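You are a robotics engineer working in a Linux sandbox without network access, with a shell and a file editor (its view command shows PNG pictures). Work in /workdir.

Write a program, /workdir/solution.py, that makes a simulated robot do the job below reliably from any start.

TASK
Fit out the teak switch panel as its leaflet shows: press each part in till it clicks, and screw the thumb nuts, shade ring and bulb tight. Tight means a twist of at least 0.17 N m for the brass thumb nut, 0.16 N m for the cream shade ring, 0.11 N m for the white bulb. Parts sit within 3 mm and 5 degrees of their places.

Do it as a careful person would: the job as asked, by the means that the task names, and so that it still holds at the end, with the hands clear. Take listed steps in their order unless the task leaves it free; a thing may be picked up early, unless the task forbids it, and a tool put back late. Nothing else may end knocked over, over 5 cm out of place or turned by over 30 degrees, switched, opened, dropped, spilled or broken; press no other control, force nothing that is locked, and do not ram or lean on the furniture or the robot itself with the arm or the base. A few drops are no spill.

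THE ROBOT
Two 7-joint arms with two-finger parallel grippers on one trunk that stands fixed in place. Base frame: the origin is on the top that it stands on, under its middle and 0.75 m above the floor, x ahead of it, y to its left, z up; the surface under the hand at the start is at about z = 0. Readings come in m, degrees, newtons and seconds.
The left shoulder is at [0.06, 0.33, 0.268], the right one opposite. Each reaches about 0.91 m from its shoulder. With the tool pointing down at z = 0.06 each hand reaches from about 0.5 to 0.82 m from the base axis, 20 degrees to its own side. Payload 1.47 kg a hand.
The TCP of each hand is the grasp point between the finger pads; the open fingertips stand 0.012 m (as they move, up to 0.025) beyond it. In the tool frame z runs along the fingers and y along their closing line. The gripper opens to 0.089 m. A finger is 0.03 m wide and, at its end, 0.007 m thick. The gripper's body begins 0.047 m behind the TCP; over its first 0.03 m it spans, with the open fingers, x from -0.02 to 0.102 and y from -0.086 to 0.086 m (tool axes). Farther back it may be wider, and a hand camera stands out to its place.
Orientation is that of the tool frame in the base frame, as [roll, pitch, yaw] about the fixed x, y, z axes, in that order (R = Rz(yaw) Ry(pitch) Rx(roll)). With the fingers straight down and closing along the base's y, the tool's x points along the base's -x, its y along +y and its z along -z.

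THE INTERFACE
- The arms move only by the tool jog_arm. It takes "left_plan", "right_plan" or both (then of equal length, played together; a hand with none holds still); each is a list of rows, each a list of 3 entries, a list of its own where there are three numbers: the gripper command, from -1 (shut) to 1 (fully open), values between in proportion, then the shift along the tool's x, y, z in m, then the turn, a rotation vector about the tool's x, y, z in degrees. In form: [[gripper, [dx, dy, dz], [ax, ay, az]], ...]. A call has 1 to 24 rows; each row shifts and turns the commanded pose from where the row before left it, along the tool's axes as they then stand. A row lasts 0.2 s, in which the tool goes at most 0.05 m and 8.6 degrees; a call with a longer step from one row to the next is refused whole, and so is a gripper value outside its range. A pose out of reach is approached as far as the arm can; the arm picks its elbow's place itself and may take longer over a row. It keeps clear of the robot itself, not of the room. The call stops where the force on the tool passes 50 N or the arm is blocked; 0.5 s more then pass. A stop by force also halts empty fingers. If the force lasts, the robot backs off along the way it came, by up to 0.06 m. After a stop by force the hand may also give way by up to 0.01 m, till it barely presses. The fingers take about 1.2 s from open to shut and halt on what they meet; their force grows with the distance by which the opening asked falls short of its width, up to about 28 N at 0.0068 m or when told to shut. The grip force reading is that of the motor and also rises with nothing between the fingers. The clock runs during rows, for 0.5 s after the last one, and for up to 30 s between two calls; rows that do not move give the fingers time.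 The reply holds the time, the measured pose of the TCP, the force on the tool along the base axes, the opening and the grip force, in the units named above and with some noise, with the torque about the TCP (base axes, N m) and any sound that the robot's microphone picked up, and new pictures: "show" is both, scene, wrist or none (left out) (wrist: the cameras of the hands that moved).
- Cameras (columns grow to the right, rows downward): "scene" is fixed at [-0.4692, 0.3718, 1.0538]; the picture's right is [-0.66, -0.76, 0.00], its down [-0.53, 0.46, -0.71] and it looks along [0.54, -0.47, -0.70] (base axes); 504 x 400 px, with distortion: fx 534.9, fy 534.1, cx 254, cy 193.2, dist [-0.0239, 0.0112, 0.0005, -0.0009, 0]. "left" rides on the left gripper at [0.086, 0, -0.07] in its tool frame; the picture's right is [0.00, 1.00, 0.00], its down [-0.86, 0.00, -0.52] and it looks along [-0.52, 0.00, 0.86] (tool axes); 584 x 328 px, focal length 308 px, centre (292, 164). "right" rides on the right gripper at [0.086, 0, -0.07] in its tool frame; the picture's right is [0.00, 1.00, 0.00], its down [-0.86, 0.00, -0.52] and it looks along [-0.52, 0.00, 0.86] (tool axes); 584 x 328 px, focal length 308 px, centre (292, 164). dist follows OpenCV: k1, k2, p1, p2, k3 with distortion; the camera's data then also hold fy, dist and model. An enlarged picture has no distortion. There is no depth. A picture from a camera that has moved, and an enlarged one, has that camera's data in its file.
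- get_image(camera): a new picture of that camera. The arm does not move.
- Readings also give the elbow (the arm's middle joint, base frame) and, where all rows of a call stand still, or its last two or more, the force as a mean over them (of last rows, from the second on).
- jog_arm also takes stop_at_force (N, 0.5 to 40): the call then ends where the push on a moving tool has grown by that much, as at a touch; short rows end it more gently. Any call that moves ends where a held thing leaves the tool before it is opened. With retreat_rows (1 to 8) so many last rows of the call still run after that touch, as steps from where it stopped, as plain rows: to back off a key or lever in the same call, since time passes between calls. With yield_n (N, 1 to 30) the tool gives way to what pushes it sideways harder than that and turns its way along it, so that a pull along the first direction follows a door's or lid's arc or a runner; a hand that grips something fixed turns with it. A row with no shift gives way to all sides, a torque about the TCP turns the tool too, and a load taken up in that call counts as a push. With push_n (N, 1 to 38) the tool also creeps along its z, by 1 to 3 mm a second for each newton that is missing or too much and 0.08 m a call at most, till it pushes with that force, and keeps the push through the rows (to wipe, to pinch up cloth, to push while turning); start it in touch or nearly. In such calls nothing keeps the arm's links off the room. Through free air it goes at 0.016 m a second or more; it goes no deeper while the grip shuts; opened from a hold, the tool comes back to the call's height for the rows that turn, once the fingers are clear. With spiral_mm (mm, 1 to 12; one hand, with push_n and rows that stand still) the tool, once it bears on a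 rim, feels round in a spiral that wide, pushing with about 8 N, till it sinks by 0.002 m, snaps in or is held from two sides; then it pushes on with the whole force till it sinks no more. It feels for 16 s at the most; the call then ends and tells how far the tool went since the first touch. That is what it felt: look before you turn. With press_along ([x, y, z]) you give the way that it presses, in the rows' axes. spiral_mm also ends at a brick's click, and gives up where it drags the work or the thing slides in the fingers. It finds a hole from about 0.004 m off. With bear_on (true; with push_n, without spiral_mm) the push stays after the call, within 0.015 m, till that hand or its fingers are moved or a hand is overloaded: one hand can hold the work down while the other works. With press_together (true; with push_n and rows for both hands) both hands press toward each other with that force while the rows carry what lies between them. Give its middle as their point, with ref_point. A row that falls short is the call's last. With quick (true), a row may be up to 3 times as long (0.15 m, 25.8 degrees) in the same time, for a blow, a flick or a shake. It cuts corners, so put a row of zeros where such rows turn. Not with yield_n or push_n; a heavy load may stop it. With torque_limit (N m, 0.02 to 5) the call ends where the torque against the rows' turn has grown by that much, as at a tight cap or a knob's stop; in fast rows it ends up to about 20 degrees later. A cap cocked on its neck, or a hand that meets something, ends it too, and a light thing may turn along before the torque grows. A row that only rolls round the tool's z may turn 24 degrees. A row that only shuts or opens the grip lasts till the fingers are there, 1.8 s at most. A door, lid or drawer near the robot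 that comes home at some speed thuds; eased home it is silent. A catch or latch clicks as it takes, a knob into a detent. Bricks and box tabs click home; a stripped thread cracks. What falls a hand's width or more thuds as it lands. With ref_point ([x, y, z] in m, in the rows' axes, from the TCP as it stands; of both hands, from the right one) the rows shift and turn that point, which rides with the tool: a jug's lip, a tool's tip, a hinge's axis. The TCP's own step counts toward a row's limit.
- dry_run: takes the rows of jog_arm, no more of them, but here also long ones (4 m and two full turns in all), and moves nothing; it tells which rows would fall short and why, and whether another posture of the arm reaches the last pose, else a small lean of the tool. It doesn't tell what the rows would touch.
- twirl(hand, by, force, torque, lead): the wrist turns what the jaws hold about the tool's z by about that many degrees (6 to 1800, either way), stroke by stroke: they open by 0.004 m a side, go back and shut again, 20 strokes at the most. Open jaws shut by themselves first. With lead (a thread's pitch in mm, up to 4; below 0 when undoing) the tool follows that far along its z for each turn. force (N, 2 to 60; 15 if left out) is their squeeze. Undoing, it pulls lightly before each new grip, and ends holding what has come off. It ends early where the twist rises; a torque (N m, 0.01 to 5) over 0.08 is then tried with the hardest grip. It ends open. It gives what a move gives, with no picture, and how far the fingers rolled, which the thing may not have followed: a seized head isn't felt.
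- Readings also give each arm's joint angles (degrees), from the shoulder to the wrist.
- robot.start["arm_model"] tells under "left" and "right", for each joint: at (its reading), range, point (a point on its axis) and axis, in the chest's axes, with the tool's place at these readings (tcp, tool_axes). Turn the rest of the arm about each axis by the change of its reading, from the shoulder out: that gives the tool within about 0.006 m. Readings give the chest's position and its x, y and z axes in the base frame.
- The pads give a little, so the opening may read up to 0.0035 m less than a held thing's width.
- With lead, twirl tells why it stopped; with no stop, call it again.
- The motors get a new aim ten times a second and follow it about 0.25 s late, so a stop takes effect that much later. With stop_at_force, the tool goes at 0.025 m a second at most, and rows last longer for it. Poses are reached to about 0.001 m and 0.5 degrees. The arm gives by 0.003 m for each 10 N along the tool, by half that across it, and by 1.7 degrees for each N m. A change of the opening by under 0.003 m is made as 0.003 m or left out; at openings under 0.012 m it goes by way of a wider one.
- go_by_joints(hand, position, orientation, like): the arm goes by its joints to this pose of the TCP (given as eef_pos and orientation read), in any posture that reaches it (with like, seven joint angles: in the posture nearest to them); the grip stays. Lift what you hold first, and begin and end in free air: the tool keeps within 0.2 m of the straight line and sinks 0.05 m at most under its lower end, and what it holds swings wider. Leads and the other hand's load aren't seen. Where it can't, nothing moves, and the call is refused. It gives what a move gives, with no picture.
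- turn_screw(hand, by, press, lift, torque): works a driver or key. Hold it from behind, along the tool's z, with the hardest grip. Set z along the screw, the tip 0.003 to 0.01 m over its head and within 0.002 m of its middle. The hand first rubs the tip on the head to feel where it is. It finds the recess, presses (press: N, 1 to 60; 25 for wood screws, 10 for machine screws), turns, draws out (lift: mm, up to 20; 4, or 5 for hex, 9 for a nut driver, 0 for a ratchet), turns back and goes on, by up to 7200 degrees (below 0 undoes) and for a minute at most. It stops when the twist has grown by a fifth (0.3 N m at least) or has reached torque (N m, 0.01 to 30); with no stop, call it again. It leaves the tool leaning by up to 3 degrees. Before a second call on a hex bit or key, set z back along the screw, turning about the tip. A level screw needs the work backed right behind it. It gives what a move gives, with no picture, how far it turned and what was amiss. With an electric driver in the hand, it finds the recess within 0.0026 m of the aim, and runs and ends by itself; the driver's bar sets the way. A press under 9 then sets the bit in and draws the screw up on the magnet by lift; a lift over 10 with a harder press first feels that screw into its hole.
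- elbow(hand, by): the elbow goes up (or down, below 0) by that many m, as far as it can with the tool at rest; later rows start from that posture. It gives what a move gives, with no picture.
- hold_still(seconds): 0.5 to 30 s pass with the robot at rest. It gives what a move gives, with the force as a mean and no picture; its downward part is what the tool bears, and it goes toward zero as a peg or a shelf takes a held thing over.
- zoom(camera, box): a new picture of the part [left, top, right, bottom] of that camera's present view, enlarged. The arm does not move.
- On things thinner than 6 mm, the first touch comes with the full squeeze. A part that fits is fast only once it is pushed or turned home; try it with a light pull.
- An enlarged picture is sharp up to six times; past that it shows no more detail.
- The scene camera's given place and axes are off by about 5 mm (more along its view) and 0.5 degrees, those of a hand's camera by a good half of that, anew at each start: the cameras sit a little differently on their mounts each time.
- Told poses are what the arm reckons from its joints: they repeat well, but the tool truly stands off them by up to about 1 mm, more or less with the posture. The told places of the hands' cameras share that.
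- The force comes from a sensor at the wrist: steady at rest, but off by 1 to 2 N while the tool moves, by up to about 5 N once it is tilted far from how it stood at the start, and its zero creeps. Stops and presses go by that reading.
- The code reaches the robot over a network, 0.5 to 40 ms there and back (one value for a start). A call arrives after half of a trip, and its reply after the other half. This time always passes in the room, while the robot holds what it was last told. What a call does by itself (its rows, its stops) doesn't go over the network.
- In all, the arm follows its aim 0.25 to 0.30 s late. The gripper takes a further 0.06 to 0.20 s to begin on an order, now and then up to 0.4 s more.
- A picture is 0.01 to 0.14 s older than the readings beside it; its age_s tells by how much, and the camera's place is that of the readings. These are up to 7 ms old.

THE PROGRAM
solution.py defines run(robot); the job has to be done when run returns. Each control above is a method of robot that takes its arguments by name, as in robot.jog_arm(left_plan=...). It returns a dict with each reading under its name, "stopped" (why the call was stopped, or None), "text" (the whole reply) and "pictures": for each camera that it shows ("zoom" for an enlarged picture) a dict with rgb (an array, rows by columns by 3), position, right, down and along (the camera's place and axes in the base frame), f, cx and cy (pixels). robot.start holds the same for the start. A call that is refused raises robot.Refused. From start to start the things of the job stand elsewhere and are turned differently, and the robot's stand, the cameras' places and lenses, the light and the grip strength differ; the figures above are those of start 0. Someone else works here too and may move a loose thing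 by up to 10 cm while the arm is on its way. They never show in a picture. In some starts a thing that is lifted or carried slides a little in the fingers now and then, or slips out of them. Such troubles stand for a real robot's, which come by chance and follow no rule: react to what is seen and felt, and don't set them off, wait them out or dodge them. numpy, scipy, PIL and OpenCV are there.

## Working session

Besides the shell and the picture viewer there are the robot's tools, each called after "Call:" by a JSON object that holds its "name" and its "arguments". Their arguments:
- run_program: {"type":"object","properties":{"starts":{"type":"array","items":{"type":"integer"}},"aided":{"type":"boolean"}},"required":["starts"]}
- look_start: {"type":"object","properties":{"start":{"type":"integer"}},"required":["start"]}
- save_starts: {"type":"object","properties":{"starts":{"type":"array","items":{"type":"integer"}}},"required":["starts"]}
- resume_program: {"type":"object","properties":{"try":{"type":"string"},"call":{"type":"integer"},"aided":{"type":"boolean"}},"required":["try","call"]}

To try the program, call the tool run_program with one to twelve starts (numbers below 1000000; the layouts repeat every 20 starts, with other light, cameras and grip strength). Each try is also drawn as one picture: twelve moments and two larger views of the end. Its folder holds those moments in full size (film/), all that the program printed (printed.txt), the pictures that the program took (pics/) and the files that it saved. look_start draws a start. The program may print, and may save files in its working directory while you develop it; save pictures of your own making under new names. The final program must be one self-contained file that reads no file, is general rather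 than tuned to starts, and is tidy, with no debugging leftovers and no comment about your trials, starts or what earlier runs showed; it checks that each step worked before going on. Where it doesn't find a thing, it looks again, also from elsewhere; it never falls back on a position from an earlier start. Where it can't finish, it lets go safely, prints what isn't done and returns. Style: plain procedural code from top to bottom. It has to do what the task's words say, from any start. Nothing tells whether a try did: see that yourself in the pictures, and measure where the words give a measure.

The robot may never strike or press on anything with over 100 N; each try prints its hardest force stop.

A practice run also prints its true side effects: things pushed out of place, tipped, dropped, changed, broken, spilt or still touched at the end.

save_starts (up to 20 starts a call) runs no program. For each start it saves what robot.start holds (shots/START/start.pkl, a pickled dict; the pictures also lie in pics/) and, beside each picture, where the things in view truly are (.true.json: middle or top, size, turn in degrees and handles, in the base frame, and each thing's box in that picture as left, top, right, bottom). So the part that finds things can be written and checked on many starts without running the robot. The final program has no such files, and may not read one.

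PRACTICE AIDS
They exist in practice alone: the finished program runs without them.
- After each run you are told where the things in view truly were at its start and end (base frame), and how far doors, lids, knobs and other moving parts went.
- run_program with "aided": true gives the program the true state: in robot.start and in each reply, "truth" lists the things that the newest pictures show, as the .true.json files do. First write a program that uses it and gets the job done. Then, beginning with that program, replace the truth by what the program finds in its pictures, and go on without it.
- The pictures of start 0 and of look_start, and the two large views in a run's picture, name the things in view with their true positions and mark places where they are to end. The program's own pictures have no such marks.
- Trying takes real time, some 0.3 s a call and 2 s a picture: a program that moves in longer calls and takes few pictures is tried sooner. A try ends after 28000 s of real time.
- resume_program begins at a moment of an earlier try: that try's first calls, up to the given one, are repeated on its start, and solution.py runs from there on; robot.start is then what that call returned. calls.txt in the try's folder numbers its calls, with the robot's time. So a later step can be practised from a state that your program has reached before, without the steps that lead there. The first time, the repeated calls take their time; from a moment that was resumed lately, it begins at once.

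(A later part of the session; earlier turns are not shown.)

```bash
cd /workdir/dev; sed -n 78,112p c0.py; cat l0.py
```

```text
def skin(shape):
    """Points over a shape, close enough together to tell its distance from other things."""
    if "skin" not in shape:
        runs = [np.linspace(start, end, 2 + int(np.linalg.norm(end - start) / 0.008)) for start, end in shape["edges"][:, :2]]
        shape["skin"] = np.unique(np.vstack(runs).round(3), axis=0)
    return shape["skin"]


def gap_between(one, other, enough=0.05):
    return min(clearance(carried(a["pose"], skin(a["shape"])), [(b["shape"], b["pose"])], enough)
               for a, b in ((one, other), (other, one)))


def crowding(hand, tool, points, obstacles):
    """The cost of standing at this pose: 0 with room all round, infinite where something would be hit or where the
    robot keeps its hands from itself."""
    posture = easiest_posture(hand, tool)
    if posture is None:
        return np.inf
    fingers, bulk = carried(tool, points[0]), carried(tool, points[1])
    arm = posture["wrist"] + np.linspace(0, 1, 5)[:, None] * (posture["elbow"] - posture["wrist"])
    near = clearance(fingers, obstacles, 0.008)
    far = min(clearance(bulk, obstacles, 0.04), bulk[:, 2].min(), arm[:, 2].min() - 0.06,
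              clearance(arm, obstacles[3:], 0.1) - 0.06, np.linalg.norm(arm[:, :2], axis=1).min() - 0.06,
              np.linalg.norm(bulk - SHOULDER[other_hand(hand)] - 0.02 * UP, axis=1).min() - 0.095)
    column = min(np.linalg.norm(cloud[:, :2] - shoulder[:2], axis=1).min() - radius
                 for cloud, radius in ((fingers, 0.072), (bulk, 0.068)) for shoulder in SHOULDER.values())
    if near < 0.0008 or fingers[:, 2].min() < 0.001 or far < 0.004 or column < 0:
        return np.inf
    return 4 * np.exp(-near / 0.0015) + 3 * np.exp(-far / 0.012) + 3 * np.exp(-column / 0.005)


def other_hand(hand):
from d0 import *

# ---------------------------------------------------------------- looking round

PICTURE = [0, 0, 584, 328]
SURVEY = {"left": (0.04, 0.27, 0.50), "right": (-0.17, -0.40, -0.62, -0.84)}


def snap(hand):
    """A view from a hand's camera. It is taken as an enlargement, which has no distortion."""
    hold(hand, 1)
    state["aim"][hand] = tool_pose(hand)
    reply = state["robot"].zoom(camera=hand, box=PICTURE)
    view = make_view(reply["pictures"]["zoom"], hand, tool_pose(hand), finger_gap(hand))
    keep_shot(reply, view)  # DEV
    return view


def aimed(hand, place, distance, bearing, tilt, aside=0):
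    """The tool's pose at which the hand's camera sees a place from that far, so many degrees off its middle."""
    tool = turn("z", bearing) @ turn("y", tilt) @ turn("x", 180)
    return shift(*(place - carried(tool @ state["mount"][hand] @ turn("y", aside), [0, 0, distance]))) @ tool


def look_poses(place, distance, hands):
    """Poses from which a hand has a free view down on a place, best first."""
    obstacles = surroundings()
    patch = place + np.vstack([circle(35, 0)[::4], [[0, 0, 0]]])
    tall = [(shape, pose) for shape, pose in obstacles if shape["high"][2] > 0.2]

    def hindrance(option):
        if clearance(carried(option["tool"], np.vstack(gripper_points(WIDEST, WIDEST))), obstacles, 0.02) < 0.015:
            return np.inf
        eye = (option["tool"] @ state["mount"][option["hand"]])[:3, 3]
        hidden = np.any([hidden_by(shape, pose, eye, patch, 0) for shape, pose in tall], 0)
        return 8 * hidden.mean() + crowding(option["hand"], option["tool"], gripper_points(WIDEST, WIDEST), obstacles)

    options = []
    for hand, bearing, tilt, aside, more in itertools.product(hands, range(0, 360, 20), (0, 15, 31, -15, -27), (0, -22, 22),
                                                              (0, 0.05)):
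        tool = aimed(hand, place, distance + more, bearing, STRAIGHT_DOWN + tilt, aside)
        options.append({"hand": hand, "tool": tool, "cost": (tilt / 20) ** 2 + (aside / 15) ** 2 + 30 * more
                        + 1.2 * (hand != state["busy"]) + apart(tool, state["aim"][hand])[1] / 300})
    return cheapest_first(options, lambda option: strain_at(option["hand"], option["tool"]), hindrance)


def view_from(hand, tool, lowest=0.0):
    """Takes a hand to a pose and gives its view from there; None if it can't get there."""
    if not state["held"]:
        state["grip"][hand] = 1.0
    try:
        use(hand)
        travel(hand, tool, lowest)
    except Setback as trouble:
        log("NO VIEW", trouble)  # DEV
        return None
    if not state["held"] and finger_gap(hand) < WIDEST - 0.003:
        set_fingers(hand, WIDEST)
    return snap(hand)


def view_of(place, distance):
    hands = [state["held"]["hand"]] if state["held"] else HANDS
    for option in itertools.islice(look_poses(place, distance, hands), 0, 24, 3):
        view = view_from(option["hand"], option["tool"])
        if view:
            return view
    raise Setback("no hand can look there")


def survey_views():
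    """Views straight down on all of the table."""
    views = []
    for hand, stops in SURVEY.items():
        for y in stops:
            views.append(view_from(hand, aimed(hand, np.array([0.31, y, 0]), 0.4, -90, STRAIGHT_DOWN), 0.23))
    return [view for view in views if view]


def fit_mount(hand, views):
    """Finds how a hand's camera really sits, from views of the board from several sides. Tells whether they agree."""
    board, told = the("board"), state["told mount"][hand]
    posed = free_pose(BOARD, board["pose"], (8, 8, 0, 0, 0, 1.5))

    def mount(amounts):
        return told @ step_pose(amounts[:6] * np.repeat([0.003, np.radians(0.3)], 3))

    def arrange(amounts):
        return [view["camera"] @ inverse(view["tool"] @ mount(amounts)) @ posed(amounts[6:]) for view in views]

    amounts, share, _ = fit_edges([(BOARD, view, view["robot"]) for view in views], arrange, 9,
                                  (9, 8, 7, 6, 5, 4, 3, 2, 1.5, 1.5, 1, 1))
    log("MOUNT", hand, len(views), amounts.round(2), round(share, 2))  # DEV
    if share < 0.35:
        return False
    state["mount"][hand], board["pose"] = mount(amounts), posed(amounts[6:])
    return True


def calibrate(hand, overviews):
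    """Looks at the board from several sides, so that this hand's camera can guide parts into it."""
    board = the("board")["pose"]
    along = np.clip(carried(inverse(board), SHOULDER[hand])[0], -0.09, 0.09)
    tools = []
    for option in look_poses(carried(board, [along, 0, BOARD_TOP * MM]), 0.21, [hand]):
        if option["cost"] > 7 or len(tools) == 4:
            break
        if all(apart(option["tool"], other)[1] > 65 for other in tools):
            tools.append(option["tool"])
    if len(tools) < 3:
        return
    views = [view_from(hand, tool, 0.18) for tool in sorted(tools, key=lambda tool: polar(hand, tool)[3])]
    views = [view for view in views if view]
    if len(views) >= 3 and fit_mount(hand, views + [view for view in overviews if view["hand"] == hand]):
        state["calibrated"].append(hand)
        for view in overviews:
            view["camera"] = view["tool"] @ state["mount"][view["hand"]]


def explained(views):
    """The table's cells that known things hide in any of the views."""
    return np.any([from_above(view, sum(silhouette(view, *item) for item in surroundings())) for view in views], 0)


def take_stock(views, zone):
    """Replaces what is known of the loose things in a zone of the table by what these views show."""
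    def inside(thing):
        return zone[footprint(thing)].mean() > 0.5 if footprint(thing).any() else False

    bare = seen_as("table", views)
    forget([thing for thing in loose_parts() if inside(thing)])
    doubtful = [thing for thing in state["things"] if thing["kind"] == "clutter" and inside(thing)]
    forget(doubtful)
    find_parts(views, zone)
    clear = bare | grown(explained(views), 2)
    state["things"] += [thing for thing in doubtful if clear[footprint(thing)].mean() < 0.6]
    state["bare"] |= bare


def mark_clutter(views):
    """Adds what is neither table nor a known thing as a thing to keep clear of; a wide one may also be tall."""
    seen = np.any([from_above(view, view["open"]) for view in views], 0)
    unknown = seen & state["top"] & ~state["bare"] & ~grown(explained(views), 3)
    for places in patches(grown(grown(unknown, -1), 1), 0.00012):
        height = 0.16 if len(places) * CELL ** 2 > 0.002 else 0.03
        state["things"].append(clutter(np.vstack([places, places + height * UP]), "clutter"))


def survey():
    """Finds the table's edge, the stands, the board and all that lies about, and calibrates the cameras."""
    views = survey_views()
    if not views:
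        raise Setback("the table can't be looked at")
    state["bare"] = seen_as("table", views)
    state["top"] = table_top(state["bare"])
    stands = find_stands(seen_as("white", views) & ~state["bare"] & state["top"])
    board = find_flat("board", views)
    if not board:
        raise Setback("the board isn't to be seen")
    state["things"] = [dict(board, seat=np.eye(4))] + stands
    for hand in HANDS[::-1]:
        calibrate(hand, views)
    if not state["calibrated"]:
        raise Setback("no camera could be calibrated")
    state["things"] += [thing for thing in (find_flat("rack", views), find_flat("cover strip", views)) if thing]
    take_stock(views, work_zone())
    mark_clutter(views)


def work_zone():
    return state["top"] & (np.abs(CELLS[..., 1] - the("board")["pose"][1, 3]) < 0.66)


def look_at(place, distance=0.22):
    """Takes a fresh look at what lies round a place. Returns the view."""
    view = view_of(place, distance)
    for thing in state["things"]:
        if thing["kind"] in ("rack", "cover strip") and "seat" not in thing and shows(view, thing, 20):
            seen = rated(thing["kind"], thing["pose"], [view], [~view["open"]], (6, 4, 3, 2, 1.5, 1))
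            thing.update(seen if seen["sure"] > 0.3 else {"sure": 0.0})
    take_stock([view], near_cells(place, 0.42 * distance) & grown(from_above(view, view["open"]), -3) & state["top"]
               | near_cells(place, 0.04))
    return view


def fit_board(view, reaches):
    """Follows the board, with what sits on it, to where a view shows it. Returns the share of their edges seen."""
    fixed = [thing for thing in state["things"] if "seat" in thing]
    posed = free_pose(BOARD, fixed[0]["pose"], (5, 5, 0, 0, 0, 1))
    hiding = view["robot"] + [(thing["shape"], thing["pose"]) for thing in fixed + loose_parts()]
    if state["held"]:
        hiding.append((dict(state["held"]["thing"]["shape"], halo=MM), view["tool"] @ inverse(state["held"]["hold"])))
    amounts, share, _ = fit_edges([(thing["shape"], view, hiding) for thing in fixed],
                                  lambda amounts: [posed(amounts) @ thing["seat"] for thing in fixed], 3, reaches)
    log("BOARD", (amounts * [5, 5, 1]).round(2), round(share, 2))  # DEV
    if share > 0.3:
        move_board(posed(amounts))
    return share


def move_board(pose):
    for thing in state["things"]:
        if "seat" in thing:
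            thing["pose"] = pose @ thing["seat"]


def fit_held(view):
    """Finds how the held part really sits between the fingers. Returns the share of its edges seen."""
    held = state["held"]
    shape, pose = held["thing"]["shape"], view["tool"] @ inverse(held["hold"])
    spread = (3, 0.7, 1.5, 2 if held["thing"]["kind"] == "bulb" else 0, 2.5, 0)
    fits = []
    for along, deeper, pitch in [(0, 0, 0), *itertools.product((0, -5, 5), (0, 5), (0, -12, 12, -24, 24))]:
        slid = view["tool"] @ shift(along * MM, 0, deeper * MM + 0.01) @ turn("y", pitch) @ shift(z=-0.01)
        fits.append(fit_shape(shape, slid @ inverse(held["hold"]), [view], spread, axes=view["tool"],
                              reaches=(6, 5, 4, 3, 2, 1.5, 1, 1)))
        if fits[0][1] > 0.5:
            break
    best, share, _ = max(fits, key=lambda fit: fit[1] - 15 * apart(fit[0], pose)[0] - apart(fit[0], pose)[1] / 300)
    step = pose_step(inverse(view["tool"]) @ best @ shift(*shape["middle"]) @ inverse(inverse(view["tool"]) @ pose @ shift(*shape["middle"])))  # DEV
    log("HELD", held["thing"]["kind"], (carried(inverse(view["tool"]) @ best, shape["middle"]) - carried(inverse(held["hold"]), shape["middle"])).round(5) * 1000, np.degrees(step[3:]).round(1), round(share, 2), len(fits))  # DEV
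    held["hold"] = inverse(best) @ view["tool"]
    return share
```

```bash
cd /workdir/dev; sed -n 1,330p j0.py
```

```text
from l0 import *

# ---------------------------------------------------------------- taking and leaving parts


def still_held():
    held = state["held"]
    return abs(finger_gap(held["hand"]) - held["width"] + 0.001) < 0.005


def pick_up(thing, plan):
    """Goes to a part, makes sure that it still lies there, grips it and lifts it."""
    hand, name = plan["hand"], thing["kind"]
    tool = pick_pose(thing["pose"], plan)
    state["grip"][hand] = grip_command(plan["opening"])
    travel(hand, tool @ shift(z=-BACK), after=[tool, raised(tool, 0.05)])
    view = snap(hand)
    others = [other for other in state["things"] if other is not thing and other["kind"] != "clutter"]
    seen = rated(name, thing["pose"], [view], [covered(view, others, 1)], (7, 5, 4, 3, 2, 1.5))
    moved, turned_by = np.linalg.norm(middle_of(seen) - middle_of(thing)), apart(seen["pose"], thing["pose"])[1]
    log("HOVER", name, f"sure {seen['sure']:.2f} share {seen['share']:.2f}", (middle_of(seen) - middle_of(thing)) * 1000, round(turned_by, 1))  # DEV
    if seen["sure"] < 0.2 or moved > 0.007 or (turned_by > 10 and KINDS[name]["turns"]):
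        raise Setback(f"the {name} isn't as it was")
    thing["pose"] = seen["pose"]
    tool = pick_pose(thing["pose"], plan)
    if not jog(hand, [tool @ shift(z=-0.032)], rest=0):
        raise Setback("the arm was stopped over a part")
    if not jog(hand, [tool], rest=0, stop_at_force=5):
        if apart(tool, tool_pose(hand))[0] > 0.003:
            jog(hand, [state["aim"][hand] @ shift(z=-0.05)])
            raise Setback(f"the fingers met something at the {name}")
        jog(hand, [raised(state["aim"][hand], 0.001)], rest=0)
    set_fingers(hand, 0)
    if abs(finger_gap(hand) - plan["width"] + 0.001) > 0.005:
        set_fingers(hand, max(plan["opening"], finger_gap(hand) + 0.006))
        rise(hand, 0.06)
        raise Setback(f"the fingers didn't get the {name}")
    forget([thing])
    state["held"] = {"thing": thing, "hand": hand, "hold": plan["hold"], "width": plan["width"], "rolls": plan.get("rolls", [0])}
    if not rise(hand, 0.05) or not still_held():
        raise Setback(f"the {name} didn't come up")


def let_go(pose):
    """Opens the fingers a little, leaves the part at this pose and draws back."""
    held = state["held"]
    set_fingers(held["hand"], held["width"] + 0.008)
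    held["thing"].update(pose=pose, guesses=[held["thing"]])
    state["things"].append(held["thing"])
    state["held"] = None
    rise(held["hand"], 0.06)


def sight_held():
    """A view of the held part, after which its place between the fingers and the tool's own pose are known."""
    hand = state["held"]["hand"]
    view = snap(hand)
    if not still_held() or fit_held(view) < 0.2:
        raise Setback("the part isn't seen between the fingers")
    return view


def room_for(goal):
    """Whether the held part can be left at this pose, as it now sits in the fingers."""
    held = state["held"]
    tool, points = goal @ held["hold"], gripper_points(held["width"] + 0.008, held["width"])
    return np.isfinite(crowding(held["hand"], raised(tool, 0.0015), points, surroundings()))


def set_down(goal):
    held = state["held"]
    hand = held["hand"]
    travel(hand, raised(goal @ held["hold"], 0.035), after=[goal @ held["hold"]])
    sight_held()
    if not room_for(goal):
        raise Setback("the part has slid too far to be set down there")
    tool = goal @ held["hold"]
    if not jog(hand, [raised(tool, 0.035), raised(tool, 0.012)], rest=0):
        raise Setback("the arm was stopped over the table")
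    jog(hand, [raised(tool, -0.004)], pace=0.002, rest=0, stop_at_force=3)
    if tool_pose(hand)[2, 3] > tool[2, 3] + 0.006:
        raise Setback("something lies where the part was to go")
    let_go(goal)


def put_aside():
    """Sets the held part down wherever there is room; if there is none, lowers it till it rests and lets go."""
    held = state["held"]
    thing = dict(held["thing"], pose=tool_pose(held["hand"]) @ inverse(held["hold"]))
    plans = [dict(held, rolls=[0], goal=shift(*spot) @ turn("z", angle) @ landing, cost=cost + (slant(landing @ held["hold"]) / 30) ** 2)
             for spot, cost in free_spots(thing, middle_of(thing)) for landing in resting_poses(thing["kind"])
             for angle in range(0, 360, 30) if slant(landing @ held["hold"]) < 62]
    for plan in itertools.islice(cheapest_first(plans, *placing(surroundings())), 0, 40, 8):
        try:
            return set_down(plan["goal"])
        except Setback:
            hold(held["hand"], 4)
            if not still_held():
                return note_loss()
            rise(held["hand"], 0.03)
    jog(held["hand"], [raised(tool_pose(held["hand"]), 0.005 - tool_pose(held["hand"])[2, 3])], pace=0.005, stop_at_force=3)
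    let_go(tool_pose(held["hand"]) @ inverse(held["hold"]))


def note_loss():
    """Remembers that the held part fell, and about where to look for it."""
    held = state["held"]
    place = tool_pose(held["hand"])[:2, 3]
    held["thing"].update(pose=shift(*place) @ RESTS[held["thing"]["kind"]][0][0], guesses=[held["thing"]], sure=0.9)
    state["things"].append(held["thing"])
    state["held"] = None
    state["lost"].add(held["thing"]["kind"])


def recover():
    """After a setback: leaves the hand empty and in free air."""
    hand = state["busy"]
    if state["held"]:
        hold(hand, 6)
        if not still_held():
            note_loss()
    if tool_pose(hand)[2, 3] < 0.13:
        rise(hand, 0.04)
    if state["held"]:
        put_aside()


def fingertip_plans(thing, steps):
    """Ways to set shut fingertips on the top of a thing and to draw it by one of these steps, best first."""
    obstacles = surroundings(thing)
    top = np.r_[middle_of(thing)[:2], carried(thing["pose"], thing["shape"]["points"])[:, 2].max()]
    room = remembering(lambda hand, tool: strain_at(hand, tool) + crowding(hand, tool, gripper_points(0, 0), obstacles))
    plans = []
    for bearing, (tilt, roll) in itertools.product(range(0, 360, 30), [(0, 0), *itertools.product((10, 20, 30), range(0, 360, 45))]):
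        axes = turn("z", bearing) @ turn("y", tilt) @ turn("z", roll) @ turn("x", 180)
        corners = carried(axes, oblong(28, 12, tip_reach(0) / MM))
        tool = shift(*(top - corners[corners[:, 2] < corners[:, 2].min() + MM].mean(0))) @ axes
        plans += [{"hand": hand, "tool": tool, "step": step, "cost": cost + (tilt / 15) ** 2 + (hand != state["busy"])}
                  for hand in state["calibrated"] for step, cost in steps]
    return cheapest_first(plans, lambda plan: room(plan["hand"], raised(plan["tool"], 0.002)),
                          lambda plan: room(plan["hand"], shift(*plan["step"]) @ raised(plan["tool"], 0.002)))


def touch_top(thing, steps=((np.zeros(3), 0),)):
    """Sets shut fingertips on the top of a thing. Returns the plan by which they came."""
    for plan in itertools.islice(fingertip_plans(thing, steps), 0, 60, 3):
        hand, hover = plan["hand"], raised(plan["tool"], 0.035)
        use(hand)
        set_fingers(hand, 0)
        work = [plan["tool"], shift(*plan["step"]) @ plan["tool"], shift(*plan["step"]) @ hover]
        if find_route(hand, [], hover, work, own_points(hand), surroundings()):
            travel(hand, hover, after=work)
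            jog(hand, [raised(plan["tool"], -0.004)], pace=0.004, rest=0, stop_at_force=4)
            return plan
    raise Setback(f"no fingertip gets to the {thing['kind']}")


def drag_steps(thing):
    """Steps by which a thing can slide to where it has more room, each with the cost of taking it up from there."""
    others = [{"shape": shape, "pose": pose} for shape, pose in surroundings(thing)]
    others = [other for other in others if gap_between(thing, other, 0.15) < 0.15]
    reaches = np.array([0.03 if other["shape"]["high"][2] > 0.1 else 0.01 for other in others])
    choices = grasps(thing["kind"], thing["pose"], thing["pose"], HANDS, GENTLE)
    now, steps = np.array([gap_between(thing, other, 0.15) for other in others]), []
    for angle in range(0, 360, 30):
        for length in (0.01, 0.016, 0.022, 0.03, 0.045, 0.06, 0.08, 0.1):
            step = turn("z", angle)[:3, 0] * length
            moved = dict(thing, pose=shift(*step) @ thing["pose"])
            later = np.array([gap_between(moved, other, 0.15) for other in others])
            if np.any(later < np.minimum(now - 0.0005, 0.005)):
                break
            gain = np.sum(reaches * (np.exp(-now / reaches) - np.exp(-later / reaches))) - 0.02 * length
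            if gain > 0:
                pick = next(cheapest_first(choices, *picking(moved["pose"], surroundings(thing))), {"cost": 25})
                steps.append((step, pick["cost"] - 200 * gain))
    return steps


def drag_clear(thing):
    """Draws a thing away from what hems it in, with the fingertips pressed on its top."""
    plan = touch_top(thing, drag_steps(thing))
    hand = plan["hand"]
    log("DRAG", thing["kind"], hand, plan["step"], slant(plan["tool"]))  # DEV
    push(hand, 6, 3)
    jog(hand, [shift(*plan["step"]) @ state["aim"][hand]], pace=0.005, push_n=6, press_along=(-tool_pose(hand)[2, :3]).tolist())
    state["aim"][hand] = tool_pose(hand)
    rise(hand, 0.04)
    thing["pose"] = shift(*plan["step"]) @ thing["pose"]


# ---------------------------------------------------------------- fitting parts to the board


def find_board_again():
    board = the("board")
    before = board["pose"]
    view = view_of(middle_of(board), 0.33)
    fits = []
    for pose in guesses_at("board", view, view["centre"], 130):
        if apart(pose, before)[1] < 60:
            move_board(pose)
            fits.append((fit_board(view, (4, 3, 2, 1.5, 1, 1)), board["pose"]))
    share, pose = max(fits, key=lambda fit: fit[0], default=(0, before))
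    move_board(pose if share > 0.3 else before)
    if share <= 0.3:
        raise Setback("the board isn't to be seen")


def line_up(seat):
    """Brings the held part just over its seat, by what the hand's camera shows of both. Returns the tool's pose home."""
    held = state["held"]
    hand, entry = held["hand"], KINDS[held["thing"]["kind"]]["entry"] * MM
    near = False
    for _ in range(6):
        home = the("board")["pose"] @ seat @ held["hold"]
        if not near:
            travel(hand, raised(home, entry + 0.03), after=[home @ turn("z", roll) for roll in held["rolls"]])
        view = sight_held()
        near = fit_board(view, (8, 6, 5, 4, 3, 2, 1.5, 1)) > 0.3
        if not near:
            find_board_again()
            continue
        home = the("board")["pose"] @ seat @ held["hold"]
        off_axis = np.linalg.norm(held["hold"][:2, 3]) > 0.003 or slant(home) > 4
        if not room_for(the("board")["pose"] @ seat) or (off_axis and len(held["rolls"]) > 1):
            raise Setback("the part has slid too far for its seat")
        over = raised(home, entry + 0.007)
        distance, angle = apart(over, view["tool"])
        log("LINE", (over[:3, 3] - view["tool"][:3, 3]) * 1000, round(angle, 2))  # DEV
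        if distance < 0.002 and angle < 1.5:
            return home
        level = raised(over, max(0, view["tool"][2, 3] - over[2, 3]))
        if not in_reach(hand, [level, home]) or not jog(hand, [level, over], pace=0.012):
            raise Setback("the arm can't get to the seat")
    raise Setback("the part can't be lined up")


def above(hand, home):
    return tool_pose(hand)[2, 3] - home[2, 3]


def lower(home, rim, force):
    """Lowers the held part till it bears; on the rim, it feels round for the way in. Tells whether it is past the rim."""
    hand = state["held"]["hand"]
    jog(hand, [raised(home, above(hand, home)), raised(home, -0.002)], pace=0.003, rest=0, stop_at_force=force / 2 + 1)
    for _ in range(5):
        before = above(hand, home)
        push(hand, force)
        if above(hand, home) <= rim or before - above(hand, home) < 0.0025:
            break
    log("LOW", (tool_pose(hand)[:3, 3] - home[:3, 3]) * 1000)  # DEV
    if above(hand, home) > rim:
        push(hand, force, 10, spiral_mm=3)
        log("SPIRAL", (tool_pose(hand)[:3, 3] - home[:3, 3]) * 1000)  # DEV
    return above(hand, home) <= rim


def height_seen(thing):
    """How far a part stands above its seat, as the busy hand's camera sees it; None if it isn't seen there."""
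    view = snap(state["busy"])
    forget([thing])
    fit_board(view, (6, 4, 3, 2, 1.5, 1))
    thing["pose"] = the("board")["pose"] @ thing["seat"]
    fits = [fit_shape(thing["shape"], raised(thing["pose"], height * MM), [view], (0.3, 0.3, 3, 0, 0, 0), surroundings()[3:])
            for height in (0, 3, 6, 10)]
    state["things"].append(thing)
    pose, share, _ = max(fits, key=lambda fit: fit[1])
    log("SEEN", thing["kind"], [(round((f[0][2, 3] - thing["pose"][2, 3]) * 1000, 1), round(float(f[1]), 2)) for f in fits])  # DEV
    return pose[2, 3] - thing["pose"][2, 3] if share > 0.25 else None


def leave_seated(seat, fast):
    thing = state["held"]["thing"]
    thing.update(seat=seat, fast=fast)
    let_go(the("board")["pose"] @ seat)
    return thing


def press_in(seat, home):
    """Presses the held part into its seat till it clicks. Returns it once it is in; if it isn't, it is still held."""
    hand, kind = state["held"]["hand"], KINDS[state["held"]["thing"]["kind"]]
    clicks = state["clicks"]
    if not lower(home, kind["entry"] * MM - 0.004, 12) and state["clicks"] == clicks:
        return None
    for force in (19, 26, 26, 33):
        if state["clicks"] == clicks:
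            push(hand, force)
    log("PRESSED", (tool_pose(hand)[:3, 3] - home[:3, 3]) * 1000, state["clicks"] - clicks)  # DEV
    if state["clicks"] == clicks:
        foot = inverse(the("board")["pose"] @ seat) @ sight_held()["tool"] @ inverse(state["held"]["hold"])
        log("FOOT", foot[:3, 3] * 1000, slant(foot @ turn("x", 180)))  # DEV
        if foot[2, 3] > 0.003 and (np.linalg.norm(foot[:2, 3]) > 0.004 or slant(foot @ turn("x", 180)) > 7):
            return None
    thing = leave_seated(seat, state["clicks"] > clicks)
    height_seen(thing)  # DEV
    return thing


def lay_on(seat, home):
    """Lays the held strip over the modules and studs. Returns it once it lies flat; if it doesn't, it is still held."""
    held = state["held"]
    if not lower(home, 0.003, 10):
        return None
    corners = carried(sight_held()["tool"] @ inverse(held["hold"]), held["thing"]["shape"]["points"])
    log("LAID", (corners[:, 2].max() - seat[2, 3] - held["thing"]["shape"]["high"][2]) * 1000)  # DEV
    if corners[:, 2].max() > seat[2, 3] + held["thing"]["shape"]["high"][2] + 0.005:
        return None
    return leave_seated(seat, True)


def screw_tight(hand, name, home):
    """Turns the part between the fingers stroke by stroke, from where the tool stands down to home. Tells whether the
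    twist rose to what was asked."""
    pitch, torque, squeeze, length = KINDS[name]["thread"]
    height = min(above(hand, home), length * MM)
    for _ in range(int((length / pitch + 3) * 360 / STROKE)):
        reply = call("twirl", hand=hand, by=STROKE, force=squeeze, torque=torque, lead=pitch)
        state["aim"][hand], state["grip"][hand] = tool_pose(hand), grip_command(finger_gap(hand))
        if reply["stopped"]:
            log("SCREWED", (tool_pose(hand)[:3, 3] - home[:3, 3]) * 1000, reply["stopped"])  # DEV
            return "torque asked for" in reply["stopped"]
        height = max(0, height - pitch * MM * STROKE / 360)
        if not jog(hand, [raised(home, height)]):
            break
    return False


def screw_on(seat, home):
    """Screws the held part on. Returns it once it is on its thread; if it isn't, it is still held."""
    hand, name = state["held"]["hand"], state["held"]["thing"]["kind"]
```

```bash
cd /workdir/dev; sed -n 330,600p j0.py; cat x5.py x6.py
```

```text
    hand, name = state["held"]["hand"], state["held"]["thing"]["kind"]
    if not lower(home, (KINDS[name]["thread"][3] + 3) * MM, 6):
        return None
    foot = tool_pose(hand) @ inverse(state["held"]["hold"])
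    tight = screw_tight(hand, name, shift(*foot[:2, 3], home[2, 3]) @ turn("z", heading(home[:, 0])) @ turn("x", 180))
    thing = leave_seated(seat, False)
    thing["fast"] = (height_seen(thing) or 0) < 0.003 and tight
    return thing


def install(seat):
    """Puts the held part on its seat. Tells whether it is fast there."""
    held = state["held"]
    kind = KINDS[held["thing"]["kind"]]
    method = screw_on if "thread" in kind else lay_on if "deck" in kind else press_in
    for _ in range(3):
        if method(seat, line_up(seat)):
            return held["thing"]["fast"]
        rise(held["hand"], 0.03)
    raise Setback(f"the {held['thing']['kind']} doesn't go in")


def press_home(thing):
    """Presses on a seated part with the fingertips."""
    clicks = state["clicks"]
    plan = touch_top(thing)
    hand = plan["hand"]
    for force in (20, 28, 36):
        if state["clicks"] == clicks:
            push(hand, force, 8)
    log("TOP", above(hand, plan["tool"]) * 1000, state["clicks"] - clicks)  # DEV
    rise(hand, 0.06)
    set_fingers(hand, WIDEST)
    return state["clicks"] > clicks


def screw_home(thing, tried):
    """Takes a seated part between the fingers again and screws it on."""
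    name, seat = thing["kind"], thing["pose"]
    for plan in itertools.islice(cheapest_first(seat_grasps(name, seat, seat), *placing(surroundings(thing))), 30):
        hand, home = plan["hand"], plan["goal"] @ plan["hold"]
        if not tried_before(tried, hand, home):
            tried.append((hand, home))
            use(hand)
            set_fingers(hand, plan["width"] + 0.012)
            travel(hand, raised(home, 0.05), after=[home, home @ turn("z", STROKE)])
            height = height_seen(thing)
            home = thing["pose"] @ inverse(seat) @ home
            down = height is not None and jog(hand, [raised(home, 0.05), raised(home, max(0, height))], stop_at_force=5)
            tight = down and screw_tight(hand, name, home)
            rise(hand, 0.06)
            return tight
    raise Setback(f"no hand gets at the {name}")


def make_fast(thing, tried):
    """Another go at a part that is on its seat but not fast. If it isn't seen there, it counts as loose again."""
    done = screw_home(thing, tried) if "thread" in KINDS[thing["kind"]] else press_home(thing)
    height = height_seen(thing)
    if height is None and not done:
        del thing["seat"]
        state["lost"].add(thing["kind"])
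    thing["fast"] = done and (height or 0) < 0.003
    return thing["fast"]


# ---------------------------------------------------------------- the job


def nearness(thing):
    """How likely it is, by where a thing lies, that it belongs to this job and not to other work further along."""
    x, y, _ = middle_of(thing) - middle_of(the("board"))
    return np.exp(-(np.hypot(x, y) / 0.8) ** 4 - (max(y, 0) / 0.53) ** 8)


def promise(thing, name):
    """How likely a thing that was seen is a part of this kind."""
    alike = KINDS[thing["kind"]]["colour"] == KINDS[name]["colour"]
    return nearness(thing) * max([guess["sure"] for guess in thing["guesses"] if guess["kind"] == name], default=0.1 * alike)


def locate_strip():
    strip = the("cover strip")
    views = [look_at(middle_of(strip), 0.3)] if strip else []
    for wider in (False, True):
        if strip and strip["sure"]:
            return strip
        forget([strip])
        strip = find_flat("cover strip", survey_views() if wider else views)
        state["things"] += [strip] if strip else []
    if not strip:
        raise Setback("the cover strip isn't to be seen")
    return strip


def locate(name):
    """A loose part of this kind, just seen from near. Where it isn't as last seen, the search grows wider."""
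    if name == "cover strip":
        return locate_strip()
    for search in range(2):
        if search:
            state["lost"].add(name)
            take_stock(survey_views(), work_zone())
        tried = []
        for _ in range(4):
            likely = [thing for thing in loose_parts() if promise(thing, name) > 0.05
                      and all(np.linalg.norm(middle_of(thing) - place) > 0.015 for place in tried)]
            if not likely:
                break
            tried.append(middle_of(max(likely, key=lambda thing: promise(thing, name))))
            look_at(tried[-1])
            there = [thing for thing in loose_parts() if np.linalg.norm(middle_of(thing) - tried[-1]) < 0.07]
            log("LOOK", name, tried[-1], [(t["kind"], round(float(t["sure"]), 2), round(float(t["pose"][2, 2]), 1), np.round((middle_of(t) - tried[-1]) * 1000).tolist(), [(g["kind"], round(float(g["sure"]), 2)) for g in t["guesses"] if g["kind"] != t["kind"]][:1]) for t in there])  # DEV
            found = [thing for thing in there if thing["kind"] == name and promise(thing, name) > 0.3]
            if found:
                return max(found, key=lambda thing: thing["sure"] - 3 * np.linalg.norm(middle_of(thing) - tried[-1]))
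            look_at(tried[-1], 0.36)
    raise Setback(f"no {name} is to be seen")


def wanted_parts():
    """The loose things that are likeliest to be the parts still missing on the board; others are left alone."""
    wanted = []
    for name in PARTS:
        missing = sum(kind == name for step in STEPS for kind, _ in step)
        missing -= sum(thing["kind"] == name and "seat" in thing for thing in state["things"])
        wanted += sorted((thing for thing in loose_parts() if thing["kind"] == name),
                         key=lambda thing: -promise(thing, name))[:missing]
    return wanted


def tried_before(tried, hand, tool):
    return any(hand == other_one and apart(tool, other)[0] < 0.006 and apart(tool, other)[1] < 8 for other_one, other in tried)


def untried(plans, thing, tried):
    """Those plans that don't take or leave the part much as one that was tried before."""
    return (plan for plan in plans if not tried_before(tried, plan["hand"], pick_pose(thing["pose"], plan))
            and not tried_before(tried, plan["hand"], plan["goal"] @ plan["hold"]))


def workable(plans, thing, tried):
    """The first of these plans that the robot reckons it can go through with, there and back; None if there is none."""
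    for plan in itertools.islice(untried(plans, thing, tried), 16):
        hand, tool, later = plan["hand"], pick_pose(thing["pose"], plan), plan["goal"] @ plan["hold"]
        use(hand)
        if abs(finger_gap(hand) - plan["opening"]) > 0.004:
            set_fingers(hand, plan["opening"])
        lift = [tool, raised(tool, 0.05)]
        there = find_route(hand, [], tool @ shift(z=-BACK), lift, hand_points(plan["opening"]), surroundings())
        work = [later @ turn("z", roll) for roll in plan.get("rolls", [0])] + [raised(later, 0.08)]
        onward = there and find_route(hand, there + lift, raised(later, 0.05), work,
                                      hand_points(plan["width"], dict(plan, thing=thing)), surroundings(thing))
        tried.append((hand, later if there and not onward else tool))
        log("REHEARSED", hand, round(plan["cost"], 1), bool(there), bool(onward))  # DEV
        if onward:
            return plan
    return None


def move_away(thing, tried, instead=None):
    """Takes a part that is in the way to a free spot. If it can't be gripped, it is dragged, or another thing instead."""
    look_at(middle_of(thing))
    thing = min(loose_parts(), key=lambda other: np.linalg.norm(middle_of(other) - middle_of(thing)), default=None)
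    if not any(thing is other for other in wanted_parts()):
        raise Setback("what was in the way isn't there now")
    plan = workable(ferry_plans(thing, None, free_spots(thing, middle_of(thing))), thing, tried)
    if not plan:
        return drag_clear(instead or thing)
    log_plan("AWAY", thing, plan)  # DEV
    pick_up(thing, plan)
    set_down(plan["goal"])


def in_the_way(thing, seat, spots, others, tried):
    """The one among other parts that keeps the hand from a plan that would else be good; None if there is none."""
    plans = itertools.chain(direct_plans(thing, seat, STEEP, others), ferry_plans(thing, seat, spots, others))
    plan = next(untried(plans, thing, tried), None)
    if not plan:
        return None
    points = np.vstack([carried(tool, hand_points(plan["opening"]))
                        for tool in (pick_pose(thing["pose"], plan), plan["goal"] @ plan["hold"])])
    rooms = [clearance(points, [(other["shape"], other["pose"])], 0.1) for other in others]
    return others[np.argmin(rooms)] if min(rooms, default=1) < 0.004 else None


def work_on(name, place, tried):
    """Makes the next move toward fitting a part: clears its way, shifts it to where it can be held well, or fits it.
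    Tells whether it is now fitted."""
    for thing in state["things"]:
        if thing["kind"] == name and "seat" in thing and np.allclose(thing["seat"][:3, 3], np.array(place) * MM):
            return make_fast(thing, tried)
    thing = locate(name)
    board = the("board")["pose"]
    seat = board @ shift(*np.array(place) * MM)
    others = [other for other in wanted_parts() if other is not thing]
    for other in others:
        on_strip = name == "cover strip" and gap_between(other, thing) < 0.003
        if on_strip or gap_between(other, dict(thing, pose=raised(seat, 0.015))) < 0.002:
            move_away(other, tried, thing if on_strip else None)
            return False
    spots = free_spots(thing, seat[:3, 3]) if name in PARTS else []
    plan = (workable(direct_plans(thing, seat, GENTLE), thing, tried) or workable(ferry_plans(thing, seat, spots), thing, tried)
            or workable(direct_plans(thing, seat, STEEP), thing, tried))
    if not plan:
        hindrance = in_the_way(thing, seat, spots, others, tried)
        if hindrance:
            move_away(hindrance, tried)
            return False
        plan = workable(ferry_plans(thing, None, spots), thing, tried)
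    if not plan:
        tried.clear()
        drag_clear(thing)
        return False
    log_plan("PLAN", thing, plan)  # DEV
    pick_up(thing, plan)
    if plan["seating"]:
        return install(inverse(board) @ plan["goal"])
    set_down(plan["goal"])
    return False


def fit_part(name, place):
    """Fits one part, beginning afresh after each setback. Tells whether it sits."""
    tried = []
    for _ in range(10):
        try:
            if work_on(name, place, tried):
                state["lost"] = {thing["kind"] for thing in wanted_parts() if lies_over(the("board"), middle_of(thing))}
                return True
        except (Setback, state["robot"].Refused) as trouble:
            print(f"{name}: {trouble}")
            log("SETBACK", name, trouble)  # DEV
            recover()
    return False


def run(robot):
    state.update(robot=robot, reading=robot.start)
    for hand in HANDS:
        state["aim"][hand], state["grip"][hand] = tool_pose(hand), 1.0
        state["mount"][hand] = state["told mount"][hand] = inverse(tool_pose(hand)) @ told_camera(robot.start["pictures"][hand])
    undone = [part for step in STEPS for part in step]
    try:
        survey()
        log_things()  # DEV
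        for step in STEPS:
            for part in step:
                log("=====", part, round(state["reading"]["clock"]), round(time.process_time()))  # DEV
                if fit_part(*part):
                    undone.remove(part)
            if any(part in undone for part in step):
                break
    except (Setback, robot.Refused) as trouble:
        print("Stopped:", trouble)
    finally:  # DEV
        dump()  # DEV
    for hand in HANDS:
        try:
            park(hand)
        except (Setback, robot.Refused):
            rise(hand, 0.1)
    print("Not done: " + ", ".join(name for name, _ in undone) if undone else "All parts are fitted.")
import pickle,time
np.set_printoptions(precision=3,suppress=True,linewidth=200,legacy='1.25')
LOG=open('log.txt','w')
def log(*a): print(*a,file=LOG,flush=True)
def trace(control,a):
    r=state['reading']
    h=a.get('hand') or ('left' if 'left_plan' in a else 'right')
    extra=[l[:330] for l in r['text'].split('\n') if not l.startswith(('left_','right_','chest','clock','stops so')) and 'joints allow' not in l and 'force on the tool changed' not in l]
    f=lambda v,n=1:' '.join(f'{x:.{n}f}' for x in v)
    opt={k:v for k,v in a.items() if k not in('hand','left_plan','right_plan','position','orientation','like','press_along')}
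    log(f"  t{r['clock']:.0f}",control[:3],h[0],f(np.array(r[h+'_eef_pos'])*1000),'|',f(r[h+'_orientation']),'F',f(r[h+'_wrist_force']),'T',f(r[h+'_wrist_torque'],2),'g',r[h+'_finger_gap'],r[h+'_grasp_force'],'q',f(r[h+'_joint angles'],0),opt or '','STOP' if r['stopped'] else '',extra or '')
SHOTS=[]
def brief(t): return {k:(v if k!='shape' else v['points'] if t['kind'] not in KINDS else None) for k,v in t.items() if k!='guesses'}
def keep_shot(reply,view):
    held=state['held']; picture=dict(reply['pictures']['zoom'],truth=reply.get('truth'))
    if not SHOTS: log('KEYS',list(reply))
    SHOTS.append(dict({k:v for k,v in picture.items() if k!='rgb'},hand=view['hand'],tool=view['tool'],gap=finger_gap(view['hand']),mount=dict(state['mount']),tint=dict(state['table tint']),lost=list(state['lost']),
        things=[brief(t) for t in state['things']],held=held and dict(held,thing=brief(held['thing'])),clock=state['reading']['clock']))
    log('SHOT',len(SHOTS)-1)
    if len(SHOTS)%10==0: dump()
def dump(): pickle.dump((SHOTS,{k:state.get(k) for k in('bare','top','calibrated','told mount')}),open('shots.pkl','wb'))
def log_plan(tag,th,p): log(tag,th['kind'],p['hand'],f"seat {p['seating']} c{p['cost']:.1f} w{p['width']*1000:.0f} o{p['opening']*1000:.0f} s{slant(pick_pose(th['pose'],p)):.0f}/{slant(p['goal']@p['hold']):.0f} a{p['askew']}",middle_of(th),p['goal'][:3,3])
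def log_things():
    for t in state['things']: log('THING',t['kind'],middle_of(t),round(t['pose'][2,2],1),round(t.get('sure',0),2),(t['shape']['high']-t['shape']['low']) if t['kind'] not in KINDS else '')
def arm_frames(hand, joints):
    q = np.array(joints) * JOINT_SENSE[hand]
    elbow = shift(*SHOULDER[hand]) @ turn("z", q[0]) @ turn("y", q[1]) @ turn("z", q[2]) @ shift(*UPPER_ARM)
    wrist = elbow @ turn("y", q[3]) @ shift(*FOREARM) @ turn("z", q[4]) @ turn("y", q[5])
    return elbow, wrist, wrist @ shift(*WRIST) @ turn("z", q[6] + 180)
def run(robot):
    state.update(robot=robot, reading=robot.start)
    for hand in HANDS:
        state["aim"][hand], state["grip"][hand] = tool_pose(hand), 1.0
        log(apart(arm_frames(hand,state["reading"][hand+"_joint angles"])[2],tool_pose(hand)))
    def goj(hand,pose,tag):
        p=easiest_posture(hand, pose); q0=np.array(state["reading"][hand+"_joint angles"]); t0=state["reading"]["clock"]; a=tool_pose(hand)[:3,3]; b=pose[:3,3]
        path=np.array([arm_frames(hand,q0+s*(p["joints"]-q0))[2][:3,3] for s in np.linspace(0,1,30)])
        u=np.clip((path-a)@(b-a)/max(1e-6,(b-a)@(b-a)),0,1); dev=np.linalg.norm(path-a-u[:,None]*(b-a),axis=1).max(); sink=min(a[2],b[2])-path[:,2].min()
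        try:
            r=call("go_by_joints", hand=hand, position=pose[:3, 3].tolist(), like=p["joints"].tolist(),
             orientation=Rotation.from_matrix(pose[:3, :3]).as_euler("xyz", degrees=True).tolist())
            log(tag,f"dq {np.abs(p['joints']-q0).round()} dev {dev:.2f} sink {sink:.3f} time {r['clock']-t0:.1f} miss {np.abs(p['joints']-r[hand+'_joint angles']).max():.0f}",np.round(apart(pose,tool_pose(hand)),4))
        except robot.Refused as e: log(tag,"REFUSED",f"dev {dev:.2f} sink {sink:.3f}",e)
    use("left")
    down=turn("x",180)
    rng=np.random.default_rng(0); n=0
    while n<30:
        pose=shift(rng.uniform(0.12,0.45),rng.uniform(-0.25,0.6),0.22)@turn("z",rng.uniform(0,360))@turn("y",rng.choice([0,20,45]))@turn("z",rng.choice([0,180]))@down
        p=easiest_posture("left",pose)
        if p and p["strain"]<3 and crowding("left",pose,gripper_points(WIDEST,WIDEST),trunk())<1: goj("left",pose,"RND"); n+=1
    goj("left",shift(0.42,0.3,0.25)@down,"A")
    goj("left",shift(0.27,0.25,0.07)@down,"low1")
    goj("left",shift(0.27,-0.24,0.07)@turn("z",-90)@down,"low2 across board")
    goj("left",shift(0.3,0,0.25)@down,"B")
    goj("left",shift(0.6,0,0.12)@down,"into stand")
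    goj("left",shift(0.3,0,0.25)@down,"B")
    goj("left",shift(0.3,0,0.025)@down,"into board")
    goj("left",shift(0.3,0,0.25)@down,"B")
```

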